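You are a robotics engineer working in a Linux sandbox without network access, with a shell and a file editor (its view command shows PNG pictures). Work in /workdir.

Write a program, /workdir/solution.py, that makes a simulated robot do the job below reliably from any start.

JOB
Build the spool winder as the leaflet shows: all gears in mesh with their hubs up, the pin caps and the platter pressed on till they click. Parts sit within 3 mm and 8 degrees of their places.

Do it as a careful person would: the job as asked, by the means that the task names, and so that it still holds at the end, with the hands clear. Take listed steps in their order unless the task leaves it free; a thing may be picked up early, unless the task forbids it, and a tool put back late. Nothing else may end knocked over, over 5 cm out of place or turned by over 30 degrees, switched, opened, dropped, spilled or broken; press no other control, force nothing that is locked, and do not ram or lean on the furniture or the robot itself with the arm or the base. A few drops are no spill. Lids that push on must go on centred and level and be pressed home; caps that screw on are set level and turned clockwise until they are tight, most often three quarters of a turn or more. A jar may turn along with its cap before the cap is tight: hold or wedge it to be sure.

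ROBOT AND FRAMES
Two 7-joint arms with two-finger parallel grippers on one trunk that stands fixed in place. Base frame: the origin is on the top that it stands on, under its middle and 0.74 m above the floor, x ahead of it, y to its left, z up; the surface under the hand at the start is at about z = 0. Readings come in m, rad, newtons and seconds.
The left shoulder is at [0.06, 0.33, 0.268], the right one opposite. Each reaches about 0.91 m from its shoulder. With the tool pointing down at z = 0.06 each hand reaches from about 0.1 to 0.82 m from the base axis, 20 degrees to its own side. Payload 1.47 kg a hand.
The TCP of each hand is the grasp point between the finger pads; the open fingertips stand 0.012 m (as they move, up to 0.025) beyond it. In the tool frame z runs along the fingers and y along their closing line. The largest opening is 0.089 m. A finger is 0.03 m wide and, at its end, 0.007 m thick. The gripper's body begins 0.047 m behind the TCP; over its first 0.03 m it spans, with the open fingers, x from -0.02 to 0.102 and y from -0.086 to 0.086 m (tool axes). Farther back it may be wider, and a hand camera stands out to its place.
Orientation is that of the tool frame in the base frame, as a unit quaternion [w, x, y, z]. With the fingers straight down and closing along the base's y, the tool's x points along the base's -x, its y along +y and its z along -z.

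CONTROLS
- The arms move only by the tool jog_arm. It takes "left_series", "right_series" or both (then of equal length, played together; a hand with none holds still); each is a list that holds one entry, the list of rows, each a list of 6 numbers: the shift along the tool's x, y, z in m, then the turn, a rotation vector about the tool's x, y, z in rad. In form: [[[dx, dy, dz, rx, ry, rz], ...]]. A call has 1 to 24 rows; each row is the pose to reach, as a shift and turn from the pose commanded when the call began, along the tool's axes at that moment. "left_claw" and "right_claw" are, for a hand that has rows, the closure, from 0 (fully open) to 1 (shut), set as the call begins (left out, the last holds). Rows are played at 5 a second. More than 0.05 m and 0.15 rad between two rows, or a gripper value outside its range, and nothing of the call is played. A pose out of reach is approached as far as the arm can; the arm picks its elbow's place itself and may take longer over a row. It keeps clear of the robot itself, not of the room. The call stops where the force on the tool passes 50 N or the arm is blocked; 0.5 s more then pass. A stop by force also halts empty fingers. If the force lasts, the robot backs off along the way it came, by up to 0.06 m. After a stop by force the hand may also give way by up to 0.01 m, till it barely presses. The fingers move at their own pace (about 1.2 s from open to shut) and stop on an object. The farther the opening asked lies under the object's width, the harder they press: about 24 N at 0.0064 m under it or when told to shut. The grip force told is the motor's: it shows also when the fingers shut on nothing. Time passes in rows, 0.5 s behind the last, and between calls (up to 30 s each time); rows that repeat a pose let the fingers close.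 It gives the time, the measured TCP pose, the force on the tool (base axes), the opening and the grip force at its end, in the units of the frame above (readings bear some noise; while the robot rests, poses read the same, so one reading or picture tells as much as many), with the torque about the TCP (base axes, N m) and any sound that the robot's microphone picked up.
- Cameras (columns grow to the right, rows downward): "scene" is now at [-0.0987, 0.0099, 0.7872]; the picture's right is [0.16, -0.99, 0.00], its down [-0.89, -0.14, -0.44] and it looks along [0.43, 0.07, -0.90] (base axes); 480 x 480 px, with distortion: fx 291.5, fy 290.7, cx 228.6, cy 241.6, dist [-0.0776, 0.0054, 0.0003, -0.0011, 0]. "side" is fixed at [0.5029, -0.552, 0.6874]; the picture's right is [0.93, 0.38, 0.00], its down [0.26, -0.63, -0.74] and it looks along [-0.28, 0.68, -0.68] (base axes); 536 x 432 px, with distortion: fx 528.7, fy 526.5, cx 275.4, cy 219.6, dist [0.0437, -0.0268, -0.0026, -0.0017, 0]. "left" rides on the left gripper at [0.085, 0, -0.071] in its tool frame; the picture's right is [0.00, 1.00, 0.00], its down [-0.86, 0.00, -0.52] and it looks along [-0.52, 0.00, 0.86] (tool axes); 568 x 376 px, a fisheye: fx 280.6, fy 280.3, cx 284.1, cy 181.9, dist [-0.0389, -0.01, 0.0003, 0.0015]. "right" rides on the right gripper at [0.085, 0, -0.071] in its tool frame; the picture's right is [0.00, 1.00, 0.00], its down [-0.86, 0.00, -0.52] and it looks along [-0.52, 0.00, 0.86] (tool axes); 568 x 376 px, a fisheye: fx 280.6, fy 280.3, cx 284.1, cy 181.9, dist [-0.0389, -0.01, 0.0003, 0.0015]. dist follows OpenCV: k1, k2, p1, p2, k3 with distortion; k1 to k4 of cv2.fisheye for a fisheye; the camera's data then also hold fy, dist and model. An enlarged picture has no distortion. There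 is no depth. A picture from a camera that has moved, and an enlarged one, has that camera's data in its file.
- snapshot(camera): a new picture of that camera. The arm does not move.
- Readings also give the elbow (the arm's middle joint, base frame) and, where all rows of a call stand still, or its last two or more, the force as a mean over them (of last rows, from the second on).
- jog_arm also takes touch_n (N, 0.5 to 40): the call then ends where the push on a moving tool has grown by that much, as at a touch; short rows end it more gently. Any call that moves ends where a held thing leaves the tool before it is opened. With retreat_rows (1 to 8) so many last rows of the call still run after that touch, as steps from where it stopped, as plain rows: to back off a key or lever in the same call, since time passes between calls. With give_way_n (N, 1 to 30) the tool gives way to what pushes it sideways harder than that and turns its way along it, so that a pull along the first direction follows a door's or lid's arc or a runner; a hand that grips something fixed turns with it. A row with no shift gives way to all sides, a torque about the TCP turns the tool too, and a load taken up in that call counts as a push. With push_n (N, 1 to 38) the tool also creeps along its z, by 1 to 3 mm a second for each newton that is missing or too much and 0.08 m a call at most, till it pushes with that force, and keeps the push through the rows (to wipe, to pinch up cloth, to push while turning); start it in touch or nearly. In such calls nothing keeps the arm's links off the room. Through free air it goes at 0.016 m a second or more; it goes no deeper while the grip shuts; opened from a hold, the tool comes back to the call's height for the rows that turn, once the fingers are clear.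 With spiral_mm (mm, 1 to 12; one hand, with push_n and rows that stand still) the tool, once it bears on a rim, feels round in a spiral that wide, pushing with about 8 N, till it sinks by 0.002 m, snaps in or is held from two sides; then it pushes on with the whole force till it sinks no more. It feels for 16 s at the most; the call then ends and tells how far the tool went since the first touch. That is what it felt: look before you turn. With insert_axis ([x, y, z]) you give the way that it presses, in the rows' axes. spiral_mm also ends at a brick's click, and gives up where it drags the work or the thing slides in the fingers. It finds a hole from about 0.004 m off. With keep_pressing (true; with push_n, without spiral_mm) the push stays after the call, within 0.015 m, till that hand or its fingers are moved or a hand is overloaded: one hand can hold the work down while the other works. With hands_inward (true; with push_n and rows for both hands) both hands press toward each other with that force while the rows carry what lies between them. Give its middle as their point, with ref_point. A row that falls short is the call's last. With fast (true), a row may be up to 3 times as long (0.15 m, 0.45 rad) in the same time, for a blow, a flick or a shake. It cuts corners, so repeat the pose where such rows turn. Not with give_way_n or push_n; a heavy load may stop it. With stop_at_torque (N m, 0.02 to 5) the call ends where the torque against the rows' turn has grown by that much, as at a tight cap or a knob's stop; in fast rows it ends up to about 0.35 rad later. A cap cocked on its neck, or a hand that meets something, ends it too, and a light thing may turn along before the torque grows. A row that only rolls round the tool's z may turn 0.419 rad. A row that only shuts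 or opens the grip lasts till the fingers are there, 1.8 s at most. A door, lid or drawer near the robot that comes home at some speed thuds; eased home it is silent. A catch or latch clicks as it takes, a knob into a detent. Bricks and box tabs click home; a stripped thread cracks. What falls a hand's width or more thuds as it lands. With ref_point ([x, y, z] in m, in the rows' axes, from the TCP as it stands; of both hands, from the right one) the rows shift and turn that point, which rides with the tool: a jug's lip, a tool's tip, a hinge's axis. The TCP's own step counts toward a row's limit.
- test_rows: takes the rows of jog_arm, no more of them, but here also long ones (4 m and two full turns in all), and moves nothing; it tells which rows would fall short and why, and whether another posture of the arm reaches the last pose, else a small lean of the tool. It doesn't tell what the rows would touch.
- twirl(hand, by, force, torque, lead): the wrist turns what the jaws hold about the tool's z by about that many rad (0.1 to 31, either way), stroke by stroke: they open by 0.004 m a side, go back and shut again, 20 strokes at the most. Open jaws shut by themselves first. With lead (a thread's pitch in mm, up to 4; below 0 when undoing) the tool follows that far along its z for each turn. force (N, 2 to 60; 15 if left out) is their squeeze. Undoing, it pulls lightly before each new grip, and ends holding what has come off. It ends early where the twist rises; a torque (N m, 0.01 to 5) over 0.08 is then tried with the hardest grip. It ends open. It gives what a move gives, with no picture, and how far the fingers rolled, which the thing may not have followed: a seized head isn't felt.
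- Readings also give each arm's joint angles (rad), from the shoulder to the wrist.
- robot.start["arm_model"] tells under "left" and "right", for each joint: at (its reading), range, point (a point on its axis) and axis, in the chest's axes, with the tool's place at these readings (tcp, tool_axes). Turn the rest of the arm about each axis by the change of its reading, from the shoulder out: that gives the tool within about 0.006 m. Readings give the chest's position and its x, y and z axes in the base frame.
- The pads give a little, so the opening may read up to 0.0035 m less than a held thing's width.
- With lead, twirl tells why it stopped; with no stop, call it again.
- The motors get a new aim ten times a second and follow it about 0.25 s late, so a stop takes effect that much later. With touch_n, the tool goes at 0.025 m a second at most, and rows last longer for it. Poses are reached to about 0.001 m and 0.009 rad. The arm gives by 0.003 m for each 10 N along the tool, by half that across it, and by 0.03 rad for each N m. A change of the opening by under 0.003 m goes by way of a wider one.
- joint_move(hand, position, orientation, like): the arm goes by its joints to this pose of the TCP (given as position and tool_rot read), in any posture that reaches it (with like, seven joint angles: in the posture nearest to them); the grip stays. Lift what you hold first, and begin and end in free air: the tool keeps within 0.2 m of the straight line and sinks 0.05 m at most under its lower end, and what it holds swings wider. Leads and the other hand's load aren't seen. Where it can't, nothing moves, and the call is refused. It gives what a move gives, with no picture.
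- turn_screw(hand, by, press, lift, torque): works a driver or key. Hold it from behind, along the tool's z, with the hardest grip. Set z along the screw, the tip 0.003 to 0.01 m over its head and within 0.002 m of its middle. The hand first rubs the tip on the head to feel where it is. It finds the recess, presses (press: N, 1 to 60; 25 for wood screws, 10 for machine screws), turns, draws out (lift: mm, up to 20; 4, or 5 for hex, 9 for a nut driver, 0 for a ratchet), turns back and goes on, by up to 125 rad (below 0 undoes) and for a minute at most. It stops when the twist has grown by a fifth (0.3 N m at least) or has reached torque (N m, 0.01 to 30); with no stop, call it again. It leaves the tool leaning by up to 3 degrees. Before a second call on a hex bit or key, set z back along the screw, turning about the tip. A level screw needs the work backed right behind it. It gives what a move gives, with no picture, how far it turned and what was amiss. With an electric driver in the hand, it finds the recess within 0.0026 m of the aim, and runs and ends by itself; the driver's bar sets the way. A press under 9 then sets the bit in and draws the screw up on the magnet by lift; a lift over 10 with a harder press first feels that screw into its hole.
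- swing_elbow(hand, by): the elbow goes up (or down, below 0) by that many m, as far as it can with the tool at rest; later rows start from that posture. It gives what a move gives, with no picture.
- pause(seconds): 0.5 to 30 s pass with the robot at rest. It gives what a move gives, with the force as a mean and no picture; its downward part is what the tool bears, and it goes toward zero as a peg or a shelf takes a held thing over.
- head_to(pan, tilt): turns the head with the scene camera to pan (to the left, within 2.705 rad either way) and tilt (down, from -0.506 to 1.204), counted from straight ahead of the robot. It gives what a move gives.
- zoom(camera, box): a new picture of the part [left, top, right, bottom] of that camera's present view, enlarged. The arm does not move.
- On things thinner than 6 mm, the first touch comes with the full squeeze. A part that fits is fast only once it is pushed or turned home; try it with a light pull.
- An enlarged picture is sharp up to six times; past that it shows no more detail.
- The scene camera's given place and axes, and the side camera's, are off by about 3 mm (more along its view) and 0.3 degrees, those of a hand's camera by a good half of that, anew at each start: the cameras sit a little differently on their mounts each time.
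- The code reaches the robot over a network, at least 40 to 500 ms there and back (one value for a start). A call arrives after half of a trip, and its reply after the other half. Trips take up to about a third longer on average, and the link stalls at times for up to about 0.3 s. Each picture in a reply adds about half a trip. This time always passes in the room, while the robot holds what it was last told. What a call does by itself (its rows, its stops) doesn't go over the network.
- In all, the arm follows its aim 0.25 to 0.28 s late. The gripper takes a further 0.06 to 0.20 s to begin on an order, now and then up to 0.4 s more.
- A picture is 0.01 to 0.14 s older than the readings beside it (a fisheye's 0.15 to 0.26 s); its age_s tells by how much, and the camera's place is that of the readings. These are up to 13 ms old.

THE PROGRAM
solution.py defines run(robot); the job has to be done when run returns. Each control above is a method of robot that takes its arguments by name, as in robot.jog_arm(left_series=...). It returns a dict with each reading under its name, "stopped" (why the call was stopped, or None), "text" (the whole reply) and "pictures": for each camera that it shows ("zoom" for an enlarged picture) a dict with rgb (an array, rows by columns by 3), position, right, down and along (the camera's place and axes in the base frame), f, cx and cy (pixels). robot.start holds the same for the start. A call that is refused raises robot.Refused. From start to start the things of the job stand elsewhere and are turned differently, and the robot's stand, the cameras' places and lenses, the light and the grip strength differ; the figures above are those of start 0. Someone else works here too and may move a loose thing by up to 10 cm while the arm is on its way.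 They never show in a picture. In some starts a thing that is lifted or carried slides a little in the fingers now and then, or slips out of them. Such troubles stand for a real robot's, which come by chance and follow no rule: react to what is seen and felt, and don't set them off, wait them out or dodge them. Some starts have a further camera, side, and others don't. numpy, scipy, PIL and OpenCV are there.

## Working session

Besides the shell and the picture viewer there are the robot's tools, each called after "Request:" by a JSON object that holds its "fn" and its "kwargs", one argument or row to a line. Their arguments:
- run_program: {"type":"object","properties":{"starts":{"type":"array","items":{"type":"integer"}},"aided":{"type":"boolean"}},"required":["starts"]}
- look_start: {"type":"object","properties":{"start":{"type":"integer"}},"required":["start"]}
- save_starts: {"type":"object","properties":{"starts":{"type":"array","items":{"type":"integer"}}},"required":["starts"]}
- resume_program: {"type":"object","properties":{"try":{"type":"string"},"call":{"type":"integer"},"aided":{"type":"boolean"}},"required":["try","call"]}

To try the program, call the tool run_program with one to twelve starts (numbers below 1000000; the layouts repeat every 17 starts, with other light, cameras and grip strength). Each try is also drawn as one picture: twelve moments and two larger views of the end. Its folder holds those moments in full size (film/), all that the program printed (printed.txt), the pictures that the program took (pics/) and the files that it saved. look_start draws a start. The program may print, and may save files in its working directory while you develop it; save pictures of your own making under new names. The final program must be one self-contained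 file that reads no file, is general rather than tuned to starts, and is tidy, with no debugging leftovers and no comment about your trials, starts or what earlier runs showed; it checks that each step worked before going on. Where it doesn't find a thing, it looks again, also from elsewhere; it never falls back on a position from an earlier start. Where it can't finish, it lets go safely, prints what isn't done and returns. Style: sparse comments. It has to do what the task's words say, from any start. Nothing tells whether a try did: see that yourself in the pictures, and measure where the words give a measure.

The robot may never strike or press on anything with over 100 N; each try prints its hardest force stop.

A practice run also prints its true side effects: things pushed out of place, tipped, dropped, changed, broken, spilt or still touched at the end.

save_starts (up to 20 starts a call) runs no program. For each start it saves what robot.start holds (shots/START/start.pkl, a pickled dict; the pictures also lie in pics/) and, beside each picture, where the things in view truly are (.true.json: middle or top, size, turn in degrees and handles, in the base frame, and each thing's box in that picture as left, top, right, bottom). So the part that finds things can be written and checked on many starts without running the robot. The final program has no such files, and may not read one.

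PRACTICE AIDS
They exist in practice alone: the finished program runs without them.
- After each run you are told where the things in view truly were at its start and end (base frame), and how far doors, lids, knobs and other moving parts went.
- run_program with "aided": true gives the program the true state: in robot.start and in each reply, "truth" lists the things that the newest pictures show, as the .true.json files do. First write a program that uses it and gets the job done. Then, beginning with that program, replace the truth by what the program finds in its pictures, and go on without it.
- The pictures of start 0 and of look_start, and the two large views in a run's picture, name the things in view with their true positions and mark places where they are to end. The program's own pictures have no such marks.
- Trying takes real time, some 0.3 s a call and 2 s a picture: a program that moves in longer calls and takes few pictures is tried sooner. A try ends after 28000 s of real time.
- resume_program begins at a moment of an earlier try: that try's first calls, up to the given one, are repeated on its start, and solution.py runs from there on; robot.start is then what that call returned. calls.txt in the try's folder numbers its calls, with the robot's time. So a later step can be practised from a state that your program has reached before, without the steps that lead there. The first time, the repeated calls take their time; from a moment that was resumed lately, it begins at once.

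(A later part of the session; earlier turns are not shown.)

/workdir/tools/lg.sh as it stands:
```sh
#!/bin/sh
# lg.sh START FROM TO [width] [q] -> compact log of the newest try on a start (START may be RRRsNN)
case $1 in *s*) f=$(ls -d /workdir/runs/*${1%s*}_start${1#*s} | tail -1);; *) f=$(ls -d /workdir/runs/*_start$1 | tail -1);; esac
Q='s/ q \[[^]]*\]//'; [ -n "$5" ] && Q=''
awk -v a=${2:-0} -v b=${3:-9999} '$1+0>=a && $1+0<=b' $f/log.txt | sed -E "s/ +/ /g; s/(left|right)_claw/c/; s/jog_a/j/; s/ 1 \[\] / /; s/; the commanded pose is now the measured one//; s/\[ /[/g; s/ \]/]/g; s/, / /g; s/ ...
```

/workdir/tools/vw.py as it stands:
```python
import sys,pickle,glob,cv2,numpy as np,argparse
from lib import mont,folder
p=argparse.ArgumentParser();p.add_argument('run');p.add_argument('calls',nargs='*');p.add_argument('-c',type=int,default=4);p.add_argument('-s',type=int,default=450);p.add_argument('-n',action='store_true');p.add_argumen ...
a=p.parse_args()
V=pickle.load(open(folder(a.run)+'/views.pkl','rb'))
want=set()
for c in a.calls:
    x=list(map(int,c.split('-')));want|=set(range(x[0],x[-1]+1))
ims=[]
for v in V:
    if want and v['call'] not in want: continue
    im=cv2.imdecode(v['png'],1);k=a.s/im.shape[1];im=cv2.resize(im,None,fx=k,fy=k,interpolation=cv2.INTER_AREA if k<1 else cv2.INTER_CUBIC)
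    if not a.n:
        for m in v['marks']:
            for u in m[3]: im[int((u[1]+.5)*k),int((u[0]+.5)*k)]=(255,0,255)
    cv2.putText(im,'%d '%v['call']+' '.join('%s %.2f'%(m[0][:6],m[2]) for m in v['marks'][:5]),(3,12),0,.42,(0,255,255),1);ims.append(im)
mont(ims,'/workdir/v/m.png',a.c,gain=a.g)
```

Request:
{"fn": "run_program", "kwargs": {
  "starts": [131,132,133,134,135,136,137,138,139,140,141,142]
}}

```text
start 131: the program ran to its end; ended at 524 s after 317 calls; force stops 0; side effects: none; picture: runs/029_start131/film.png
truly, at the start (base frame, m): winder base middle [0.202, 0.055, 0.041], turned 104.0 degrees; sun gear middle [0.36, 0.06, 0.01], turned 131.0 degrees; bronze bush middle [0.302, -0.173, 0.01], turned 135.0 degrees; planet gear middle [0.143, -0.121, 0.01], turned 140.0 degrees; bronze bush middle [0.402, -0.083, 0.01], turned 150.0 degrees; planet gear middle [0.394, -0.004, 0.01], turned 14.0 degrees; bronze bush middle [0.317, -0.204, 0.01], turned -32.0 degrees; planet gear middle [0.25, -0.118, 0.01], turned -93.0 degrees; ring gear middle [0.181, 0.218, 0.017], turned -8.0 degrees; pin cap middle [0.257, -0.243, 0.006], turned 41.0 degrees; pin cap middle [0.461, -0.181, 0.006], turned -169.0 degrees; pin cap middle [0.297, -0.069, 0.006], turned -41.0 degrees; spool platter middle [0.371, 0.346, 0.024], turned 123.0 degrees; spool winder leaflet middle [0.596, 0.075, 0.133], turned -90.0 degrees; radio module middle [0.353, -0.332, 0.019], turned -96.0 degrees; relay middle [0.353, -0.389, 0.012], turned -83.0 degrees
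truly, at the end (base frame, m): winder base middle [0.202, 0.055, 0.041], turned 104.0 degrees; sun gear middle [0.197, 0.054, 0.064], turned 152.0 degrees; bronze bush middle [0.205, 0.083, 0.064], turned 88.0 degrees; planet gear middle [0.168, 0.047, 0.064], turned -138.0 degrees; bronze bush middle [0.218, 0.033, 0.064], turned -119.0 degrees; planet gear middle [0.218, 0.033, 0.064], turned -19.0 degrees; bronze bush middle [0.168, 0.046, 0.064], turned -49.0 degrees; planet gear middle [0.205, 0.083, 0.064], turned 40.0 degrees; ring gear middle [0.197, 0.054, 0.071], turned 18.0 degrees; pin cap middle [0.168, 0.046, 0.08], turned 39.0 degrees; pin cap middle [0.218, 0.032, 0.08], turned -110.0 degrees; pin cap middle [0.205, 0.083, 0.08], turned -43.0 degrees; spool platter middle [0.197, 0.054, 0.106], turned 44.0 degrees
[317] calls 317 time 523.8 cpu 95 MB 166

start 132: the program ran to its end; ended at 676 s after 399 calls; force stops 0; side effects: none; picture: runs/029_start132/film.png
truly, at the start (base frame, m): winder base middle [0.286, 0.236, 0.041], turned 46.0 degrees; sun gear middle [0.423, 0.312, 0.01], turned -92.0 degrees; bronze bush middle [0.402, 0.06, 0.01], turned -41.0 degrees; planet gear middle [0.265, -0.03, 0.01], turned -169.0 degrees; bronze bush middle [0.319, 0.109, 0.01], turned 1.0 degrees; planet gear middle [0.033, 0.13, 0.01], turned 143.0 degrees; bronze bush middle [0.512, 0.019, 0.01], turned 3.0 degrees; planet gear middle [0.37, 0.373, 0.01], turned -99.0 degrees; ring gear middle [0.176, 0.449, 0.017], turned 122.0 degrees; pin cap middle [0.363, 0.083, 0.006], turned 126.0 degrees; pin cap middle [0.474, 0.446, 0.006], turned -87.0 degrees; pin cap middle [0.478, 0.188, 0.006], turned -72.0 degrees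; spool platter middle [0.373, 0.516, 0.024], turned 9.0 degrees; radio module middle [0.403, -0.182, 0.019], turned -96.0 degrees; spool winder leaflet middle [0.632, 0.296, 0.133], turned -90.0 degrees; relay middle [0.403, -0.239, 0.012], turned -83.0 degrees
truly, at the end (base frame, m): winder base middle [0.286, 0.237, 0.041], turned 46.0 degrees; sun gear middle [0.282, 0.241, 0.064], turned 122.0 degrees; bronze bush middle [0.311, 0.249, 0.064], turned -175.0 degrees; planet gear middle [0.276, 0.211, 0.064], turned -42.0 degrees; bronze bush middle [0.261, 0.261, 0.064], turned 1.0 degrees; planet gear middle [0.261, 0.261, 0.064], turned -104.0 degrees; bronze bush middle [0.275, 0.212, 0.064], turned -11.0 degrees; planet gear middle [0.311, 0.249, 0.064], turned -106.0 degrees; ring gear middle [0.283, 0.24, 0.071], turned 122.0 degrees; pin cap middle [0.275, 0.211, 0.08], turned 129.0 degrees; pin cap middle [0.261, 0.261, 0.08], turned -23.0 degrees; pin cap middle [0.311, 0.249, 0.08], turned 19.0 degrees; spool platter middle [0.283, 0.24, 0.106], turned -74.0 degrees
[45] sun gear: the sun gear slipped out of the fingers
[74] sun gear: the sun gear is no longer where it was
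[254] planet gear: the planet gear did not go on
[399] calls 399 time 676.0 cpu 147 MB 433

start 133: the program ran to its end; ended at 484 s after 361 calls; force stops 0; side effects: none; picture: runs/029_start133/film.png
truly, at the start (base frame, m): winder base middle [0.388, 0.145, 0.041], turned 33.0 degrees; sun gear middle [0.098, 0.008, 0.01], turned 115.0 degrees; bronze bush middle [0.253, -0.098, 0.01], turned -126.0 degrees; planet gear middle [0.25, 0.089, 0.01], turned -56.0 degrees; bronze bush middle [0.302, -0.002, 0.01], turned -158.0 degrees; planet gear middle [0.158, 0.081, 0.01], turned 140.0 degrees; bronze bush middle [0.216, -0.094, 0.01], turned -22.0 degrees; planet gear middle [0.193, -0.016, 0.01], turned -136.0 degrees; ring gear middle [0.188, 0.223, 0.017], turned 50.0 degrees; pin cap middle [0.392, -0.077, 0.006], turned -10.0 degrees; pin cap middle [0.444, -0.033, 0.006], turned 7.0 degrees; pin cap middle [0.29, -0.099, 0.006], turned -1.0 degrees; spool platter middle [0.388, 0.423, 0.024], turned 44.0 degrees; spool winder leaflet middle [0.652, 0.173, 0.133], turned -90.0 degrees; radio module middle [0.403, -0.282, 0.019], turned -96.0 degrees; relay middle [0.403, -0.339, 0.012], turned -83.0 degrees
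truly, at the end (base frame, m): winder base middle [0.389, 0.145, 0.041], turned 33.0 degrees; sun gear middle [0.385, 0.149, 0.064], turned -160.0 degrees; bronze bush middle [0.369, 0.174, 0.064], turned 175.0 degrees; planet gear middle [0.373, 0.123, 0.064], turned -83.0 degrees; bronze bush middle [0.373, 0.123, 0.064], turned 99.0 degrees; planet gear middle [0.416, 0.151, 0.064], turned 90.0 degrees; bronze bush middle [0.416, 0.151, 0.064], turned 132.0 degrees; planet gear middle [0.37, 0.173, 0.064], turned -150.0 degrees; ring gear middle [0.386, 0.148, 0.071], turned 58.0 degrees; pin cap middle [0.416, 0.151, 0.08], turned 38.0 degrees; pin cap middle [0.372, 0.122, 0.08], turned 144.0 degrees; pin cap middle [0.369, 0.174, 0.08], turned -28.0 degrees; spool platter middle [0.386, 0.148, 0.106], turned -26.0 degrees
[128] bush: the bush is no longer where it was
[171] planet gear: the planet gear is no longer where it was
[361] calls 361 time 483.7 cpu 107 MB 247

start 134: the program ran to its end; ended at 446 s after 304 calls; force stops 0; side effects: none; picture: runs/029_start134/film.png
truly, at the start (base frame, m): winder base middle [0.203, 0.172, 0.041], turned -149.0 degrees; sun gear middle [0.309, -0.048, 0.01], turned -27.0 degrees; bronze bush middle [0.514, -0.114, 0.01], turned -14.0 degrees; planet gear middle [0.475, -0.028, 0.01], turned 114.0 degrees; bronze bush middle [0.297, 0.03, 0.01], turned -13.0 degrees; planet gear middle [0.435, 0.066, 0.01], turned -36.0 degrees; bronze bush middle [0.224, -0.022, 0.01], turned 148.0 degrees; planet gear middle [0.352, -0.183, 0.01], turned -3.0 degrees; ring gear middle [0.209, 0.371, 0.017], turned 121.0 degrees; pin cap middle [0.355, 0.099, 0.006], turned 41.0 degrees;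 pin cap middle [0.231, 0.019, 0.006], turned -138.0 degrees; pin cap middle [0.153, -0.047, 0.006], turned 26.0 degrees; spool platter middle [0.424, 0.368, 0.024], turned 140.0 degrees; spool winder leaflet middle [0.642, 0.161, 0.133], turned -90.0 degrees; radio module middle [0.403, -0.282, 0.019], turned -96.0 degrees
truly, at the end (base frame, m): winder base middle [0.203, 0.173, 0.041], turned -149.0 degrees; sun gear middle [0.206, 0.169, 0.064], turned -14.0 degrees; bronze bush middle [0.221, 0.143, 0.064], turned 120.0 degrees; planet gear middle [0.221, 0.144, 0.064], turned 120.0 degrees; bronze bush middle [0.176, 0.168, 0.064], turned 94.0 degrees; planet gear middle [0.176, 0.167, 0.064], turned -149.0 degrees; bronze bush middle [0.22, 0.194, 0.064], turned 134.0 degrees; planet gear middle [0.22, 0.195, 0.064], turned 122.0 degrees; ring gear middle [0.205, 0.168, 0.071], turned 76.0 degrees; pin cap middle [0.221, 0.143, 0.08], turned 57.0 degrees; pin cap middle [0.176, 0.168, 0.08], turned -109.0 degrees; pin cap middle [0.22, 0.195, 0.08], turned -123.0 degrees; spool platter middle [0.205, 0.168, 0.106], turned -29.0 degrees
[304] calls 304 time 446.3 cpu 92 MB 232

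start 135: the program ran to its end; ended at 525 s after 340 calls; force stops 0; side effects: none; picture: runs/029_start135/film.png
truly, at the start (base frame, m): winder base middle [0.288, 0.14, 0.041], turned 18.0 degrees; sun gear middle [0.466, 0.079, 0.01], turned 102.0 degrees; bronze bush middle [0.422, 0.195, 0.01], turned -122.0 degrees; planet gear middle [0.475, 0.163, 0.01], turned -12.0 degrees; bronze bush middle [0.41, 0.144, 0.01], turned -54.0 degrees; planet gear middle [0.428, -0.18, 0.01], turned 21.0 degrees; bronze bush middle [0.224, -0.169, 0.01], turned 110.0 degrees; planet gear middle [0.127, -0.031, 0.01], turned 74.0 degrees; ring gear middle [0.196, 0.424, 0.017], turned 100.0 degrees; pin cap middle [0.354, 0.284, 0.006], turned -135.0 degrees; pin cap middle [0.333, -0.057, 0.006], turned 124.0 degrees; pin cap middle [0.422, -0.092, 0.006], turned -107.0 degrees; spool platter middle [0.386, 0.397, 0.024], turned -122.0 degrees; spool winder leaflet middle [0.634, 0.124, 0.133], turned -91.0 degrees; radio module middle [0.403, -0.282, 0.019], turned -96.0 degrees
truly, at the end (base frame, m): winder base middle [0.288, 0.141, 0.041], turned 18.0 degrees; sun gear middle [0.286, 0.146, 0.064], turned 151.0 degrees; bronze bush middle [0.267, 0.124, 0.064], turned 122.0 degrees; planet gear middle [0.267, 0.125, 0.064], turned -129.0 degrees; bronze bush middle [0.315, 0.14, 0.064], turned 82.0 degrees; planet gear middle [0.315, 0.141, 0.064], turned 143.0 degrees; bronze bush middle [0.277, 0.175, 0.064], turned -66.0 degrees; planet gear middle [0.278, 0.174, 0.064], turned -161.0 degrees; ring gear middle [0.287, 0.148, 0.071], turned -16.0 degrees; pin cap middle [0.277, 0.175, 0.08], turned -87.0 degrees; pin cap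 middle [0.266, 0.124, 0.08], turned 22.0 degrees; pin cap middle [0.316, 0.14, 0.08], turned -30.0 degrees; spool platter middle [0.287, 0.148, 0.106], turned -162.0 degrees
[340] calls 340 time 524.8 cpu 105 MB 316

start 136: the program ran to its end; ended at 517 s after 317 calls; force stops 0; side effects: none; picture: runs/029_start136/film.png
truly, at the start (base frame, m): winder base middle [0.309, 0.028, 0.041], turned 131.0 degrees; sun gear middle [0.227, -0.131, 0.01], turned 107.0 degrees; bronze bush middle [0.146, -0.238, 0.01], turned -35.0 degrees; planet gear middle [0.451, 0.047, 0.01], turned -19.0 degrees; bronze bush middle [0.118, 0.001, 0.01], turned -107.0 degrees; planet gear middle [0.233, -0.227, 0.01], turned 93.0 degrees; bronze bush middle [0.227, 0.208, 0.01], turned 23.0 degrees; planet gear middle [0.365, -0.154, 0.01], turned -165.0 degrees; ring gear middle [0.132, 0.212, 0.017], turned 8.0 degrees; pin cap middle [0.129, -0.043, 0.006], turned -74.0 degrees; pin cap middle [0.181, -0.032, 0.006], turned 52.0 degrees; pin cap middle [0.412, 0.158, 0.006], turned 168.0 degrees; spool platter middle [0.365, 0.301, 0.024], turned -1.0 degrees; spool winder leaflet middle [0.592, 0.111, 0.133], turned -90.0 degrees; radio module middle [0.353, -0.332, 0.019], turned -96.0 degrees; relay middle [0.353, -0.389, 0.012], turned -83.0 degrees
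truly, at the end (base frame, m): winder base middle [0.309, 0.028, 0.041], turned 131.0 degrees; sun gear middle [0.306, 0.025, 0.064], turned 116.0 degrees; bronze bush middle [0.3, 0.055, 0.064], turned -82.0 degrees; planet gear middle [0.283, 0.006, 0.064], turned -51.0 degrees; bronze bush middle [0.334, 0.015, 0.064], turned -126.0 degrees; planet gear middle [0.335, 0.015, 0.064], turned 159.0 degrees; bronze bush middle [0.283, 0.005, 0.064], turned 66.0 degrees; planet gear middle [0.3, 0.055, 0.064], turned -141.0 degrees; ring gear middle [0.306, 0.025, 0.071], turned -25.0 degrees; pin cap middle [0.283, 0.005, 0.08], turned 28.0 degrees; pin cap middle [0.299, 0.054, 0.08], turned -58.0 degrees; pin cap middle [0.334, 0.015, 0.08], turned -90.0 degrees; spool platter middle [0.306, 0.025, 0.106], turned 12.0 degrees
[317] calls 317 time 516.4 cpu 97 MB 162

start 137: the program ran to its end; ended at 681 s after 382 calls; force stops 0; side effects: none; picture: runs/029_start137/film.png
truly, at the start (base frame, m): winder base middle [0.377, 0.386, 0.041], turned 5.0 degrees; sun gear middle [0.414, 0.105, 0.01], turned 70.0 degrees; bronze bush middle [0.392, 0.181, 0.01], turned 150.0 degrees; planet gear middle [0.112, 0.121, 0.01], turned -112.0 degrees; bronze bush middle [0.21, 0.322, 0.01], turned 104.0 degrees; planet gear middle [0.495, 0.34, 0.01], turned 22.0 degrees; bronze bush middle [0.212, 0.354, 0.01], turned 127.0 degrees; planet gear middle [0.456, 0.233, 0.01], turned 5.0 degrees; ring gear middle [0.165, 0.486, 0.017], turned -38.0 degrees; pin cap middle [0.173, 0.212, 0.006], turned -63.0 degrees; pin cap middle [0.31, 0.147, 0.006], turned -5.0 degrees; pin cap middle [0.279, 0.096, 0.006], turned 142.0 degrees; spool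 platter middle [0.369, 0.588, 0.024], turned -61.0 degrees; radio module middle [0.403, -0.082, 0.019], turned -96.0 degrees; relay middle [0.403, -0.139, 0.012], turned -83.0 degrees; blade fuse middle [0.403, -0.199, 0.014], turned -90.0 degrees
truly, at the end (base frame, m): winder base middle [0.378, 0.386, 0.041], turned 5.0 degrees; sun gear middle [0.377, 0.39, 0.064], turned 140.0 degrees; bronze bush middle [0.375, 0.421, 0.064], turned 155.0 degrees; planet gear middle [0.353, 0.373, 0.064], turned -55.0 degrees; bronze bush middle [0.353, 0.373, 0.064], turned 96.0 degrees; planet gear middle [0.405, 0.378, 0.064], turned -53.0 degrees; bronze bush middle [0.405, 0.378, 0.064], turned 21.0 degrees; planet gear middle [0.375, 0.421, 0.064], turned -144.0 degrees; ring gear middle [0.377, 0.39, 0.071], turned -169.0 degrees; pin cap middle [0.353, 0.374, 0.08], turned 31.0 degrees; pin cap middle [0.375, 0.421, 0.08], turned -29.0 degrees; pin cap middle [0.405, 0.378, 0.08], turned 119.0 degrees; spool platter middle [0.377, 0.39, 0.106], turned -115.0 degrees
[71] bush: the bush is no longer where it was
[77] bush: the bush is no longer where it was
[382] calls 382 time 680.7 cpu 124 MB 961

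start 138: the program ran to its end; ended at 477 s after 319 calls; force stops 0; side effects: none; picture: runs/029_start138/film.png
truly, at the start (base frame, m): winder base middle [0.289, 0.177, 0.041], turned -178.0 degrees; sun gear middle [0.252, -0.09, 0.01], turned -147.0 degrees; bronze bush middle [0.216, -0.041, 0.01], turned -75.0 degrees; planet gear middle [0.405, -0.179, 0.01], turned -16.0 degrees; bronze bush middle [0.372, 0.037, 0.01], turned -81.0 degrees; planet gear middle [0.162, 0.177, 0.01], turned 7.0 degrees; bronze bush middle [0.588, -0.086, 0.01], turned -6.0 degrees; planet gear middle [0.431, 0.008, 0.01], turned 7.0 degrees; ring gear middle [0.219, 0.37, 0.017], turned 126.0 degrees; pin cap middle [0.419, 0.073, 0.006], turned 53.0 degrees; pin cap middle [0.357, -0.083, 0.006], turned 104.0 degrees; pin cap middle [0.224, 0.063, 0.006], turned -67.0 degrees; spool platter middle [0.38, 0.367, 0.024], turned -169.0 degrees; spool winder leaflet middle [0.636, 0.156, 0.133], turned -88.0 degrees; radio module middle [0.403, -0.282, 0.019], turned -96.0 degrees
truly, at the end (base frame, m): winder base middle [0.289, 0.177, 0.041], turned -178.0 degrees; sun gear middle [0.289, 0.172, 0.064], turned -134.0 degrees; bronze bush middle [0.29, 0.142, 0.064], turned -12.0 degrees; planet gear middle [0.315, 0.188, 0.064], turned 123.0 degrees; bronze bush middle [0.315, 0.188, 0.064], turned -123.0 degrees; planet gear middle [0.263, 0.185, 0.064], turned -25.0 degrees; planet gear middle [0.29, 0.142, 0.064], turned 152.0 degrees; ring gear middle [0.289, 0.171, 0.071], turned 178.0 degrees; pin cap middle [0.315, 0.188, 0.08], turned 113.0 degrees; pin cap middle [0.29, 0.142, 0.08], turned 62.0 degrees; pin cap middle [0.263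, 0.186, 0.08], turned -4.0 degrees; spool platter middle [0.289, 0.171, 0.106], turned 122.0 degrees
[319] calls 319 time 476.5 cpu 99 MB 242

start 139: the program ran to its end; ended at 462 s after 301 calls; force stops 0; side effects: none; picture: runs/029_start139/film.png
truly, at the start (base frame, m): winder base middle [0.145, -0.087, 0.041], turned 172.0 degrees; sun gear middle [0.575, -0.157, 0.01], turned -114.0 degrees; bronze bush middle [0.393, 0.054, 0.01], turned -136.0 degrees; planet gear middle [0.335, 0.203, 0.01], turned -61.0 degrees; bronze bush middle [0.235, 0.116, 0.01], turned 161.0 degrees; planet gear middle [0.395, -0.214, 0.01], turned -137.0 degrees; bronze bush middle [0.241, -0.265, 0.01], turned -67.0 degrees; planet gear middle [0.325, -0.019, 0.01], turned -161.0 degrees; ring gear middle [0.274, 0.346, 0.017], turned 145.0 degrees; pin cap middle [0.379, 0.091, 0.006], turned -35.0 degrees; pin cap middle [0.433, 0.065, 0.006], turned -35.0 degrees; pin cap middle [0.452, 0.006, 0.006], turned -146.0 degrees; spool platter middle [0.444, 0.323, 0.024], turned 162.0 degrees; spool winder leaflet middle [0.647, 0.106, 0.133], turned -88.0 degrees; radio module middle [0.403, -0.332, 0.019], turned -96.0 degrees; relay middle [0.403, -0.389, 0.012], turned -83.0 degrees
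truly, at the end (base frame, m): winder base middle [0.145, -0.088, 0.041], turned 172.0 degrees; sun gear middle [0.144, -0.093, 0.064], turned -24.0 degrees; bronze bush middle [0.14, -0.122, 0.064], turned -171.0 degrees; planet gear middle [0.121, -0.075, 0.064], turned -155.0 degrees; bronze bush middle [0.121, -0.074, 0.064], turned 48.0 degrees; planet gear middle [0.172, -0.082, 0.064], turned 110.0 degrees; bronze bush middle [0.172, -0.082, 0.064], turned 28.0 degrees; planet gear middle [0.14, -0.122, 0.064], turned -127.0 degrees; ring gear middle [0.144, -0.094, 0.071], turned 107.0 degrees; pin cap middle [0.121, -0.074, 0.08], turned -133.0 degrees; pin cap middle [0.14, -0.122, 0.08], turned 1.0 degrees; pin cap middle [0.172, -0.082, 0.08], turned -64.0 degrees; spool platter middle [0.144, -0.094, 0.106], turned 111.0 degrees
[301] calls 301 time 461.9 cpu 94 MB 208

start 140: the program ran to its end; ended at 534 s after 323 calls; force stops 0; side effects: none; picture: runs/029_start140/film.png
truly, at the start (base frame, m): winder base middle [0.328, 0.158, 0.041], turned -81.0 degrees; sun gear middle [0.481, 0.236, 0.01], turned 153.0 degrees; bronze bush middle [0.175, 0.183, 0.01], turned -143.0 degrees; planet gear middle [0.206, -0.046, 0.01], turned 133.0 degrees; bronze bush middle [0.464, 0.015, 0.01], turned 126.0 degrees; planet gear middle [0.452, -0.175, 0.01], turned 75.0 degrees; bronze bush middle [0.484, 0.117, 0.01], turned -127.0 degrees; planet gear middle [0.328, 0.029, 0.01], turned -60.0 degrees; ring gear middle [0.195, 0.425, 0.017], turned -16.0 degrees; pin cap middle [0.233, 0.262, 0.006], turned 8.0 degrees; pin cap middle [0.481, 0.062, 0.006], turned 52.0 degrees; pin cap middle [0.445, 0.141, 0.006],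 turned 17.0 degrees; spool platter middle [0.423, 0.375, 0.024], turned 66.0 degrees; spool winder leaflet middle [0.642, 0.161, 0.133], turned -90.0 degrees; radio module middle [0.403, -0.282, 0.019], turned -96.0 degrees; relay middle [0.403, -0.339, 0.012], turned -83.0 degrees
truly, at the end (base frame, m): winder base middle [0.329, 0.158, 0.041], turned -81.0 degrees; sun gear middle [0.334, 0.159, 0.064], turned 175.0 degrees; bronze bush middle [0.363, 0.164, 0.064], turned -149.0 degrees; planet gear middle [0.315, 0.183, 0.064], turned -110.0 degrees; bronze bush middle [0.323, 0.131, 0.064], turned 139.0 degrees; planet gear middle [0.323, 0.131, 0.064], turned 9.0 degrees; bronze bush middle [0.314, 0.182, 0.064], turned -132.0 degrees; planet gear middle [0.363, 0.164, 0.064], turned 37.0 degrees; ring gear middle [0.334, 0.159, 0.071], turned -116.0 degrees; pin cap middle [0.315, 0.182, 0.08], turned -159.0 degrees; pin cap middle [0.323, 0.131, 0.08], turned 15.0 degrees; pin cap middle [0.363, 0.164, 0.08], turned 28.0 degrees; spool platter middle [0.334, 0.159, 0.106], turned -21.0 degrees
[31] sun gear: the sun gear slipped out of the fingers
[144] planet gear: the planet gear is no longer where it was
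[323] calls 323 time 533.8 cpu 107 MB 310

start 141: the program ran to its end; ended at 601 s after 387 calls; force stops 0; side effects: none; picture: runs/029_start141/film.png
truly, at the start (base frame, m): winder base middle [0.394, 0.329, 0.041], turned -82.0 degrees; sun gear middle [0.386, 0.135, 0.01], turned 166.0 degrees; bronze bush middle [0.356, 0.074, 0.01], turned 100.0 degrees; planet gear middle [0.268, 0.318, 0.01], turned 76.0 degrees; bronze bush middle [0.233, 0.148, 0.01], turned 69.0 degrees; planet gear middle [0.181, 0.171, 0.01], turned -77.0 degrees; bronze bush middle [0.32, 0.107, 0.01], turned 53.0 degrees; planet gear middle [0.452, 0.039, 0.01], turned 40.0 degrees; ring gear middle [0.084, 0.493, 0.017], turned 129.0 degrees; pin cap middle [0.168, 0.263, 0.006], turned -96.0 degrees; pin cap middle [0.083, 0.176, 0.006], turned 58.0 degrees; pin cap middle [0.285, 0.151, 0.006], turned -71.0 degrees; spool platter middle [0.36, 0.529, 0.024], turned 164.0 degrees; spool winder leaflet middle [0.592, 0.311, 0.133], turned -90.0 degrees; radio module middle [0.353, -0.132, 0.019], turned -96.0 degrees; relay middle [0.353, -0.189, 0.012], turned -83.0 degrees
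truly, at the end (base frame, m): winder base middle [0.395, 0.329, 0.041], turned -82.0 degrees; sun gear middle [0.399, 0.329, 0.064], turned -153.0 degrees; bronze bush middle [0.389, 0.302, 0.064], turned 32.0 degrees; planet gear middle [0.428, 0.334, 0.064], turned 66.0 degrees; bronze bush middle [0.381, 0.352, 0.064], turned 27.0 degrees; planet gear middle [0.381, 0.352, 0.064], turned -178.0 degrees; bronze bush middle [0.429, 0.334, 0.064], turned 166.0 degrees; planet gear middle [0.389, 0.301, 0.064], turned -139.0 degrees; ring gear middle [0.401, 0.329, 0.071], turned 83.0 degrees; pin cap middle [0.388, 0.301, 0.08], turned -74.0 degrees; pin cap middle [0.381, 0.353, 0.08], turned 81.0 degrees; pin cap middle [0.429, 0.334, 0.08], turned -18.0 degrees; spool platter middle [0.401, 0.329, 0.106], turned 99.0 degrees
[387] calls 387 time 600.9 cpu 120 MB 280

start 142: the program ran to its end; ended at 493 s after 300 calls; force stops 0; side effects: none; picture: runs/029_start142/film.png
truly, at the start (base frame, m): winder base middle [0.392, 0.183, 0.041], turned -90.0 degrees; sun gear middle [0.589, -0.16, 0.01], turned -133.0 degrees; bronze bush middle [0.498, 0.046, 0.01], turned -11.0 degrees; planet gear middle [0.453, -0.038, 0.01], turned 43.0 degrees; bronze bush middle [0.06, 0.072, 0.01], turned 10.0 degrees; planet gear middle [0.347, -0.005, 0.01], turned 173.0 degrees; bronze bush middle [0.241, -0.061, 0.01], turned 16.0 degrees; planet gear middle [0.235, 0.206, 0.01], turned -100.0 degrees; ring gear middle [0.236, 0.397, 0.017], turned 116.0 degrees; pin cap middle [0.398, -0.071, 0.006], turned -39.0 degrees; pin cap middle [0.228, 0.058, 0.006], turned 2.0 degrees; pin cap middle [0.306, -0.078, 0.006], turned -138.0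 degrees; spool platter middle [0.414, 0.374, 0.024], turned -81.0 degrees; spool winder leaflet middle [0.64, 0.176, 0.133], turned -87.0 degrees; radio module middle [0.403, -0.282, 0.019], turned -96.0 degrees; relay middle [0.403, -0.339, 0.012], turned -83.0 degrees
truly, at the end (base frame, m): winder base middle [0.392, 0.183, 0.041], turned -90.0 degrees; sun gear middle [0.397, 0.183, 0.064], turned -73.0 degrees; bronze bush middle [0.382, 0.157, 0.064], turned -120.0 degrees; planet gear middle [0.382, 0.157, 0.064], turned 58.0 degrees; bronze bush middle [0.383, 0.209, 0.064], turned -30.0 degrees; planet gear middle [0.427, 0.183, 0.064], turned -93.0 degrees; bronze bush middle [0.427, 0.183, 0.064], turned 70.0 degrees; planet gear middle [0.383, 0.21, 0.064], turned 88.0 degrees; ring gear middle [0.397, 0.184, 0.071], turned 34.0 degrees; pin cap middle [0.427, 0.183, 0.08], turned 6.0 degrees; pin cap middle [0.382, 0.209, 0.08], turned 47.0 degrees; pin cap middle [0.382, 0.157, 0.08], turned -33.0 degrees; spool platter middle [0.397, 0.184, 0.106], turned -90.0 degrees
[300] calls 300 time 493.2 cpu 94 MB 238
```

```bash
cd /workdir; grep -l "leant on" runs/029_*/log.txt; for d in runs/029_*; do echo $d $(grep -c snap $d/log.txt) $(grep -c REFUSED $d/log.txt) $(grep -c "pop\|thud" $d/log.txt); done; tools/lg.sh 29s138 0 125 160 | grep "=====\|short\|approach\|fit bush" | awk '/fit bush/{l=$0;next} {if(l)print l; l=""; print}' | cut -c1-120
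```

```text
runs/029_start131 4 0 0
runs/029_start132 4 0 0
runs/029_start133 4 0 0
runs/029_start134 4 0 0
runs/029_start135 4 0 0
runs/029_start136 4 0 0
runs/029_start137 4 0 0
runs/029_start138 4 0 0
runs/029_start139 4 0 0
runs/029_start140 4 0 0
runs/029_start141 4 0 0
runs/029_start142 4 0 0
 34 8 ===== sun gear
 34 8 == approach right 4.6 (248.7 -87.8 35.1 y75.5 t180.0) [0.91 -0.5 0. 2.68 0. 0.96 -0.41]
 43 38 == approach right load 3.7 (285.9 171.8 89.0 y89.7 t179.4) [1.14 0.33 0.01 1.79 -0. 1.04 -0.42]
 51 50 short -0.1 [-0.16 -0.09]
 55 54 ===== bush
 55 54 == approach right 6.8 (368.6 39.0 34.2 y75.0 t180.0) [0.87 0.1 -0. 2.09 0. 0.95 -0.43]
 62 63 fit bush (374.2 34.4 0.0 y0.0 t0.5) q0.74
 63 65 == approach right load 7.1 (315.7 186.6 88.1 y32.5 t179.4) [1.11 0.39 0. 1.7 -0. 1.04 0.54]
 68 71 fit bush (314.2 184.8 87.4 y-42.8 t0.4) q0.60
 71 78 short -0.2 [-0.03 0.49]
 75 82 fit bush (313.6 186.2 53.5 y-42.6 t0.0) q0.54
 75 82 ===== bush
 75 82 == approach right 7.0 (212.3 -39.1 34.2 y30.0 t180.0) [1.09 -0.41 0. 2.62 0. 0.94 0.56]
 82 91 fit bush (215.2 -45.1 0.0 y0.0 t0.8) q0.63
 83 94 == approach right load 7.0 (288.9 139.5 88.7 y92.2 t179.2) [1.15 0.22 -0.03 1.95 0. 0.96 -0.49]
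 88 99 fit bush (291.3 140.4 87.8 y62.4 t0.9) q0.63
 91 105 short 0.0 [0.07 0.27]
 95 110 fit bush (291.5 138.9 54.1 y62.3 t0.0) q0.46
 95 110 ===== bush
 95 110 == approach right 9.0 (583.2 -84.1 37.4 y-105.0 t164.0) [-0.51 0.38 0.9 1.98 -0.09 0.76 2.22]
 102 123 fit bush (585.3 -82.4 0.0 y-0.0 t0.8) q0.64
 103 125 == approach right load 2.7 (343.8 -9.2 37.4 y44.8 t164.9) [0.8 0.25 0.04 1.88 -0. 1.28 0.06]
 109 139 == approach right 7.9 (345.0 -10.0 34.2 y40.0 t180.0) [0.84 -0.06 0. 2.29 0. 0.92 0.14]
 116 147 fit bush (346.0 -7.5 0.0 y150.0 t0.7) q0.63
 117 149 == approach right load 8.6 (264.5 184.7 88.5 y-32.7 t179.4) [1.19 0.32 -0. 1.8 0. 1.01 1.76]
 122 155 fit bush (261.1 186.5 86.3 y77.5 t0.2) q0.56
 125 162 short -0.1 [0.22 0.09]
```

```bash
cd /workdir && tools/lg.sh 29s137 64 112 150 | grep -v " joint " | cut -c1-260 | head -40; echo; tools/lg.sh 29s132 215 256 130 | grep -v " joint \|fit" | cut -c1-160 | head -70
```

```text
 64 80 j l 1 [0. 0. 0.] {c: 0.77} -> [378.3 391.5 89.3] F [0.9 0.5 0.1] w 0.0206 0.1 
 65 82 j l 5 [0. 0. -20.] -> [378.3 391.7 109.7] F [0.6 -0.4 -0.1] w 0.0206 0.1 
 66 84 j l 4 [0. 0. -60.6] -> [379.3 392.3 170.1] F [-0.6 0.8 -0.3] w 0.0206 0.1 
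 67 84 fit base (377.9 390.2 0.1 y-85.0 t0.0) q0.64
 67 84 fit base (377.9 390.2 0.0 y-85.0 t0.0) q0.64
 67 84 fit sun gear (377.6 389.8 54.0 y82.4 t0.0) q0.39
 67 84 fit sun gear (377.5 389.7 53.6 y82.4 t0.0) q0.39
 67 84 ===== bush
 67 84 == approach left 8.7 (392.2 177.5 34.2 y-75.0 t180.0) [-0.43 -0.28 0. 2.5 0. 0.92 0.88]
 69 89 fit bush (392.0 177.5 0.0 y0.0 t0.0) q0.07
 69 89 fit bush (390.6 180.3 -0.0 y0.0 t0.0) q0.69
 69 89 fit bush (390.6 180.3 -0.0 y0.0 t0.0) q0.69
 70 92 j l 8 [-3.1 0.77 117.8] {c: 0.73} -> [390.7 180.4 52.4] F [0.1 0.2 -1.0] w 0.0237 0.0 
 71 92 fit bush (390.7 180.1 -0.0 y0.0 t0.0) q0.01
 71 92 fit bush (389.6 179.6 0.0 y0.0 t0.0) q0.01
 71 92 fit bush (387.5 183.9 0.0 y0.0 t0.0) q0.02
 71 92 !! bush: the bush is no longer where it was
 72 95 j l 5 [0. 0. -20.] -> [390.8 180. 72.5] F [0.2 -0.8 -0.2] w 0.0237 0.1 
 73 97 j l 5 [0. 0. -97.8] -> [390.1 180.6 169.8] F [-0.5 -0.2 -0.3] w 0.0237 0.0 
 73 97 == survey for [bush]
 75 97 == found [(plane 455 242 0) (pin c 309 155 0) (pin c 278 103 0) (bush 390 189 0) (plane 111 127 0) (pin c 172 219 0) (plane 493 349 0) (platt 3
 75 97 ===== bush
 75 97 == approach left 6.6 (390.2 188.7 34.2 y-75.0 t180.0) [-0.4 -0.3 0. 2.52 0. 0.92 0.9]
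 77 101 fit bush (390.3 188.9 0.0 y0.0 t0.0) q0.00
 77 101 fit bush (386.2 187.7 -0.0 y0.0 t0.0) q0.02
 77 101 fit bush (396.9 197.1 -0.0 y0.0 t0.0) q0.02
 77 101 !! bush: the bush is no longer where it was
 77 101 == survey for [bush]
 77 101 == approach left 0.1 (390.2 128.7 250.0 y-90.0 t180.0) [-0.55 -0.31 0. 2.2 0. 1.24 1.02]
 80 103 fallen bush [208.8 353.1 9.55] t1 q0.66 True 
 80 103 == found [(plane 455 242 0) (pin c 309 155 0) (pin c 278 103 0) (plane 111 127 0) (pin c 172 219 0) (plane 493 349 0) (platt 366 598 0) (bush 
 80 103 ===== bush
 80 103 == approach left 7.3 (374.5 257.5 34.2 y-90.0 t180.0) [-0.23 -0.43 0. 2.63 0. 0.94 1.34]
 82 110 fit bush (374.4 257.5 0.0 y0.0 t0.0) q0.13
 82 110 fit bush (374.0 259.8 -0.0 y0.0 t0.0) q0.14
 82 110 fit bush (375.3 249.5 0.0 y0.0 t0.0) q0.67
 83 113 j l 8 [7.98 -0.78 117.8] {c: 0.73} -> [375.9 250.1 51.9] F [0.6 0.2 -0.3] w 0.0237 0.0 
 84 113 fit bush (375.5 249.6 -0.0 y0.0 t0.0) q0.35
 84 113 fit bush (375.9 249.0 -0.1 y0.0 t0.0) q0.62
 84 113 fit bush (375.9 249.0 -0.1 y0.0 t0.0) q0.62

 215 363 j r 1 [0. 0. 0.] {c: 1.0} -> [31.3 128.2 39.1] F [0.8 0.7 0.3] w 0.0204 27.6 
 216 363 grasp (15.3 0.2 36.6 y20.0 t148.4) [25.02 126.98 9.5] 
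 217 366 j r 7 [0. 0. -130.77] -> [100.7 140.2 149.4] F [-0.1 0.0 -0.6] w 0.0204 27.8 
 217 366 == approach right load 3.3 (318.3 -32.8 39.1 y17.0 t148.4) [0.25 0.5 0.52 1.68 0. 1.53 0.48]
 219 373 j r 8 [-7.87 0.09 118.09] -> [318.1 -32.9 54.4] F [-0.4 0.4 -0.5] w 0.0204 28.1 
 220 376 j r 20 [15.73 -0.18 25.54] {touch_n: 3} -> [318. -31.9 39.3] F [0.5 0.3 1.2] w 0.0204 28.4 TOUCH 
 221 377 j r 1 [0. 0. 0.] {c: 0.71} -> [318. -31.9 39.2] F [0.1 0.2 -0.1] w 0.0254 0.1 
 222 378 j r 4 [-0. 0. -20.] -> [328.5 -29.2 56.5] F [0.1 -0.4 -0.3] w 0.0254 0.1 
 223 380 j r 6 [0. 0. -113.64] -> [385.2 -11.5 152.5] F [0.5 0.1 -0.7] w 0.0254 0.0 
 223 380 == approach right 8.5 (312.5 -35.0 34.9 y26.1 t180.0) [0.86 -0.2 0. 2.43 0. 0.91 0.41]
 226 386 j r 8 [6.88 0.34 119.08] {c: 0.63} -> [320. -31.3 52.3] F [0.0 -0.6 0.3] w 0.0336 0.0 
 228 389 j r 5 [0.17 0.23 16.] {touch_n: 5} -> [319.7 -32.8 36.] F [0.0 -0.7 0.2] w 0.0336 0.1 
 229 390 j r 1 [0. 0. 0.] {c: 1.0} -> [319.7 -32.7 36.1] F [-0.3 0.2 0.0] w 0.021 27.9 
 230 390 grasp (-0.5 0.4 36.1 y24.4 t179.9) [319.45 -33.23 9.5] 
 231 393 j r 7 [0. -0. -135.08] -> [318.1 -32.6 170.3] F [0.3 0.3 0.9] w 0.021 28.5 
 231 393 == approach right load 8.3 (262.1 262.6 90.1 y127.0 t179.9) [0.62 0.8 0.95 1.37 -0.65 1.3 -0.63]
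 234 398 grasp (-0.6 0.4 36.1 y24.7 t179.9) [262.23 261.93 143.7] 
 236 403 j r 7 [-2.4 -2.76 46.91] -> [260.6 258.9 123.5] F [-0.1 -0.1 -0.6] w 0.021 27.8 
 237 403 grasp (-0.5 0.7 36.1 y24.6 t179.9) [261.46 258.87 96.9] 
 239 406 j r 2 [-0.82 0.42 0.] -> [261.3 259.3 123.3] F [-0.6 0.6 0.0] w 0.021 27.8 
 240 409 j r 18 [0.04 0.02 36.] {touch_n: 6} -> [262. 258.6 109.9] F [-0.6 -0.6 1.1] w 0.021 27.7 TOUCH 
 241 411 j r 12 [0.09 0.23 22.8] {touch_n: 6} -> [262.2 259.1 109.9] F [-0.3 0.4 0.6] w 0.021 28.2 TOUCH 
 241 411 short 19.8 [0.08 0.38]
 242 412 j r 4 [-0.05 -0.04 -13.2] -> [262.4 258.8 123.5] F [-0.1 0.1 0.9] w 0.021 28.3 
 243 412 grasp (-0.4 0.7 36.1 y24.5 t179.7) [263.22 258.84 96.9] 
 245 416 j r 2 [-0.41 -0.27 0.] -> [262.5 258.7 123.2] F [-0.9 0.6 0.2] w 0.021 28.1 
 246 418 j r 18 [0.14 0.07 36.] {touch_n: 6} -> [262.8 258.5 110.] F [0.7 -0.6 0.7] w 0.021 28.0 TOUCH 
 247 420 j r 12 [0.51 -0.26 22.9] {touch_n: 6} -> [261. 258.4 110.] F [-0.2 0.4 0.5] w 0.021 28.4 TOUCH 
 247 420 short 19.9 [-1.27 -0.21]
 248 421 j r 4 [-0.02 0.01 -13.1] -> [261.4 258.5 122.3] F [0.6 -0.3 0.5] w 0.021 27.5 
 249 421 grasp (-0.4 0.5 36.1 y24.6 t179.8) [262.08 258.43 95.7] 
 251 425 j r 2 [-0.23 0.61 0.] -> [261.6 258.5 122.4] F [1.1 1.0 -0.1] w 0.021 27.8 
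 252 428 j r 18 [0.14 0.06 36.] {touch_n: 6} -> [263. 258.6 110.] F [-0.9 0.5 0.8] w 0.021 28.2 TOUCH 
 253 429 j r 12 [0.98 -1.05 22.9] {touch_n: 6} -> [263.2 258.5 110.] F [-0.2 0.4 -0.6] w 0.021 27.7 TOUCH 
 253 429 short 19.9 [1.59 -0.13]
 254 430 j r 4 [-0.02 0.01 -13.1] -> [262. 257.9 123.9] F [0.8 0.4 -0.2] w 0.021 27.5 
 254 430 !! planet gear: the planet gear did not go on
 255 432 j r 4 [0. 0. -20.] -> [262.3 258.1 143.8] F [-0.4 0.5 0.0] w 0.021 27.7 
 256 433 j r 2 [-0. 0. -30.] -> [262.5 257.8 172.8] F [0.6 0.3 0.4] w 0.021 27.8 
 256 433 == approach right load 7.8 (261.6 258.6 90.1 y131.3 t179.8) [0.61 0.79 0.94 1.38 -0.64 1.29 -0.7]
```

```bash
cd /workdir && tools/lg.sh 29s132 231 275 150 | grep -v " joint \|fit [ps]" | cut -c1-160 | awk '!s[$0]++' | grep "fit base\|^ 2[567][0-9]" | head -60; cd tools; python3 vw.py 29s132 238 244 250 263 -c 2 -s 450
```

```text
 235 398 fit base (283.4 238.0 0.1 y-44.2 t0.0) q0.67
 235 398 fit base (283.5 238.0 0.0 y-44.2 t0.0) q0.67
 238 403 fit base (284.5 237.9 -0.0 y-44.2 t0.0) q0.85
 238 403 fit base (284.5 237.9 0.0 y-44.2 t0.0) q0.85
 244 412 fit base (284.4 238.0 0.3 y-44.2 t0.0) q0.85
 244 412 fit base (284.6 237.7 0.0 y-44.2 t0.0) q0.83
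 250 421 fit base (283.9 237.5 -0.1 y-44.2 t0.0) q0.85
 250 421 fit base (283.8 237.6 0.0 y-44.2 t0.0) q0.84
 251 425 j r 2 [-0.23 0.61 0.] -> [261.6 258.5 122.4] F [1.1 1.0 -0.1] w 0.021 27.8 
 252 428 j r 18 [0.14 0.06 36.] {touch_n: 6} -> [263. 258.6 110.] F [-0.9 0.5 0.8] w 0.021 28.2 TOUCH 
 253 429 j r 12 [0.98 -1.05 22.9] {touch_n: 6} -> [263.2 258.5 110.] F [-0.2 0.4 -0.6] w 0.021 27.7 TOUCH 
 253 429 short 19.9 [1.59 -0.13]
 254 430 j r 4 [-0.02 0.01 -13.1] -> [262. 257.9 123.9] F [0.8 0.4 -0.2] w 0.021 27.5 
 254 430 !! planet gear: the planet gear did not go on
 255 432 j r 4 [0. 0. -20.] -> [262.3 258.1 143.8] F [-0.4 0.5 0.0] w 0.021 27.7 
 256 433 j r 2 [-0. 0. -30.] -> [262.5 257.8 172.8] F [0.6 0.3 0.4] w 0.021 27.8 
 256 433 == approach right load 7.8 (261.6 258.6 90.1 y131.3 t179.8) [0.61 0.79 0.94 1.38 -0.64 1.29 -0.7]
 258 434 grasp (-0.3 0.4 36.1 y24.5 t179.7) [261.91 258.7 143.21] 
 259 434 fit base (283.6 238.0 -0.6 y-44.2 t0.0) q0.76
 259 434 fit base (283.4 238.3 0.0 y-44.1 t0.0) q0.72
 260 439 j r 7 [0.57 0.11 46.9] -> [261.8 259.7 123.1] F [-0.6 0.3 -0.1] w 0.021 28.0 
 261 439 grasp (-0.3 0.4 36.1 y24.5 t179.7) [262.4 259.62 96.51] 
 262 439 fit base (284.2 237.8 -0.5 y-44.2 t0.0) q0.83
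 262 439 fit base (283.7 238.1 0.0 y-44.3 t0.0) q0.78
 263 442 j r 2 [-0.31 0.22 0.] -> [261.7 259.8 123.4] F [0.5 0.0 -0.3] w 0.021 27.8 
 264 447 j r 18 [0.18 0.02 36.] {touch_n: 6} -> [261.7 260.2 90.2] F [0.5 1.3 3.5] w 0.021 28.2 
 264 447 short 0.1 [0.06 1.02]
 265 449 j r 1 [0. 0. 0.] {c: 0.71} -> [261.7 260.2 90.2] F [0.4 -0.7 1.0] w 0.0261 0.1 
 266 450 j r 4 [0. 0. -20.] -> [261.8 258.5 108.1] F [0.5 -0.2 -0.1] w 0.0261 0.1 
 267 452 j r 4 [0. 0. -62.91] -> [261.6 260.9 169.1] F [0.0 0.0 0.0] w 0.0261 0.0 
 268 452 fit base (284.0 238.0 0.1 y-44.0 t0.0) q0.69
 268 452 fit base (284.0 238.0 0.0 y-44.1 t0.0) q0.69
 268 452 ===== pin cap
 268 452 == approach right 8.1 (359.2 80.5 27.1 y75.0 t180.0) [0.94 0.19 -0. 1.99 0. 0.97 -0.37]
 272 461 j r 9 [0.08 3.18 125.95] {c: 0.66} -> [360.9 78.7 43.6] F [0.3 -0.3 0.1] w 0.0302 0.0 
 274 463 j r 5 [0.65 0.33 17.] {touch_n: 5} -> [362.1 80.9 27.] F [0.6 0.2 -0.9] w 0.0302 0.0 
 275 464 j r 1 [0. 0. 0.] {c: 1.0} -> [362.1 80.8 27.] F [0.0 0.9 0.0] w 0.0179 27.6 
```

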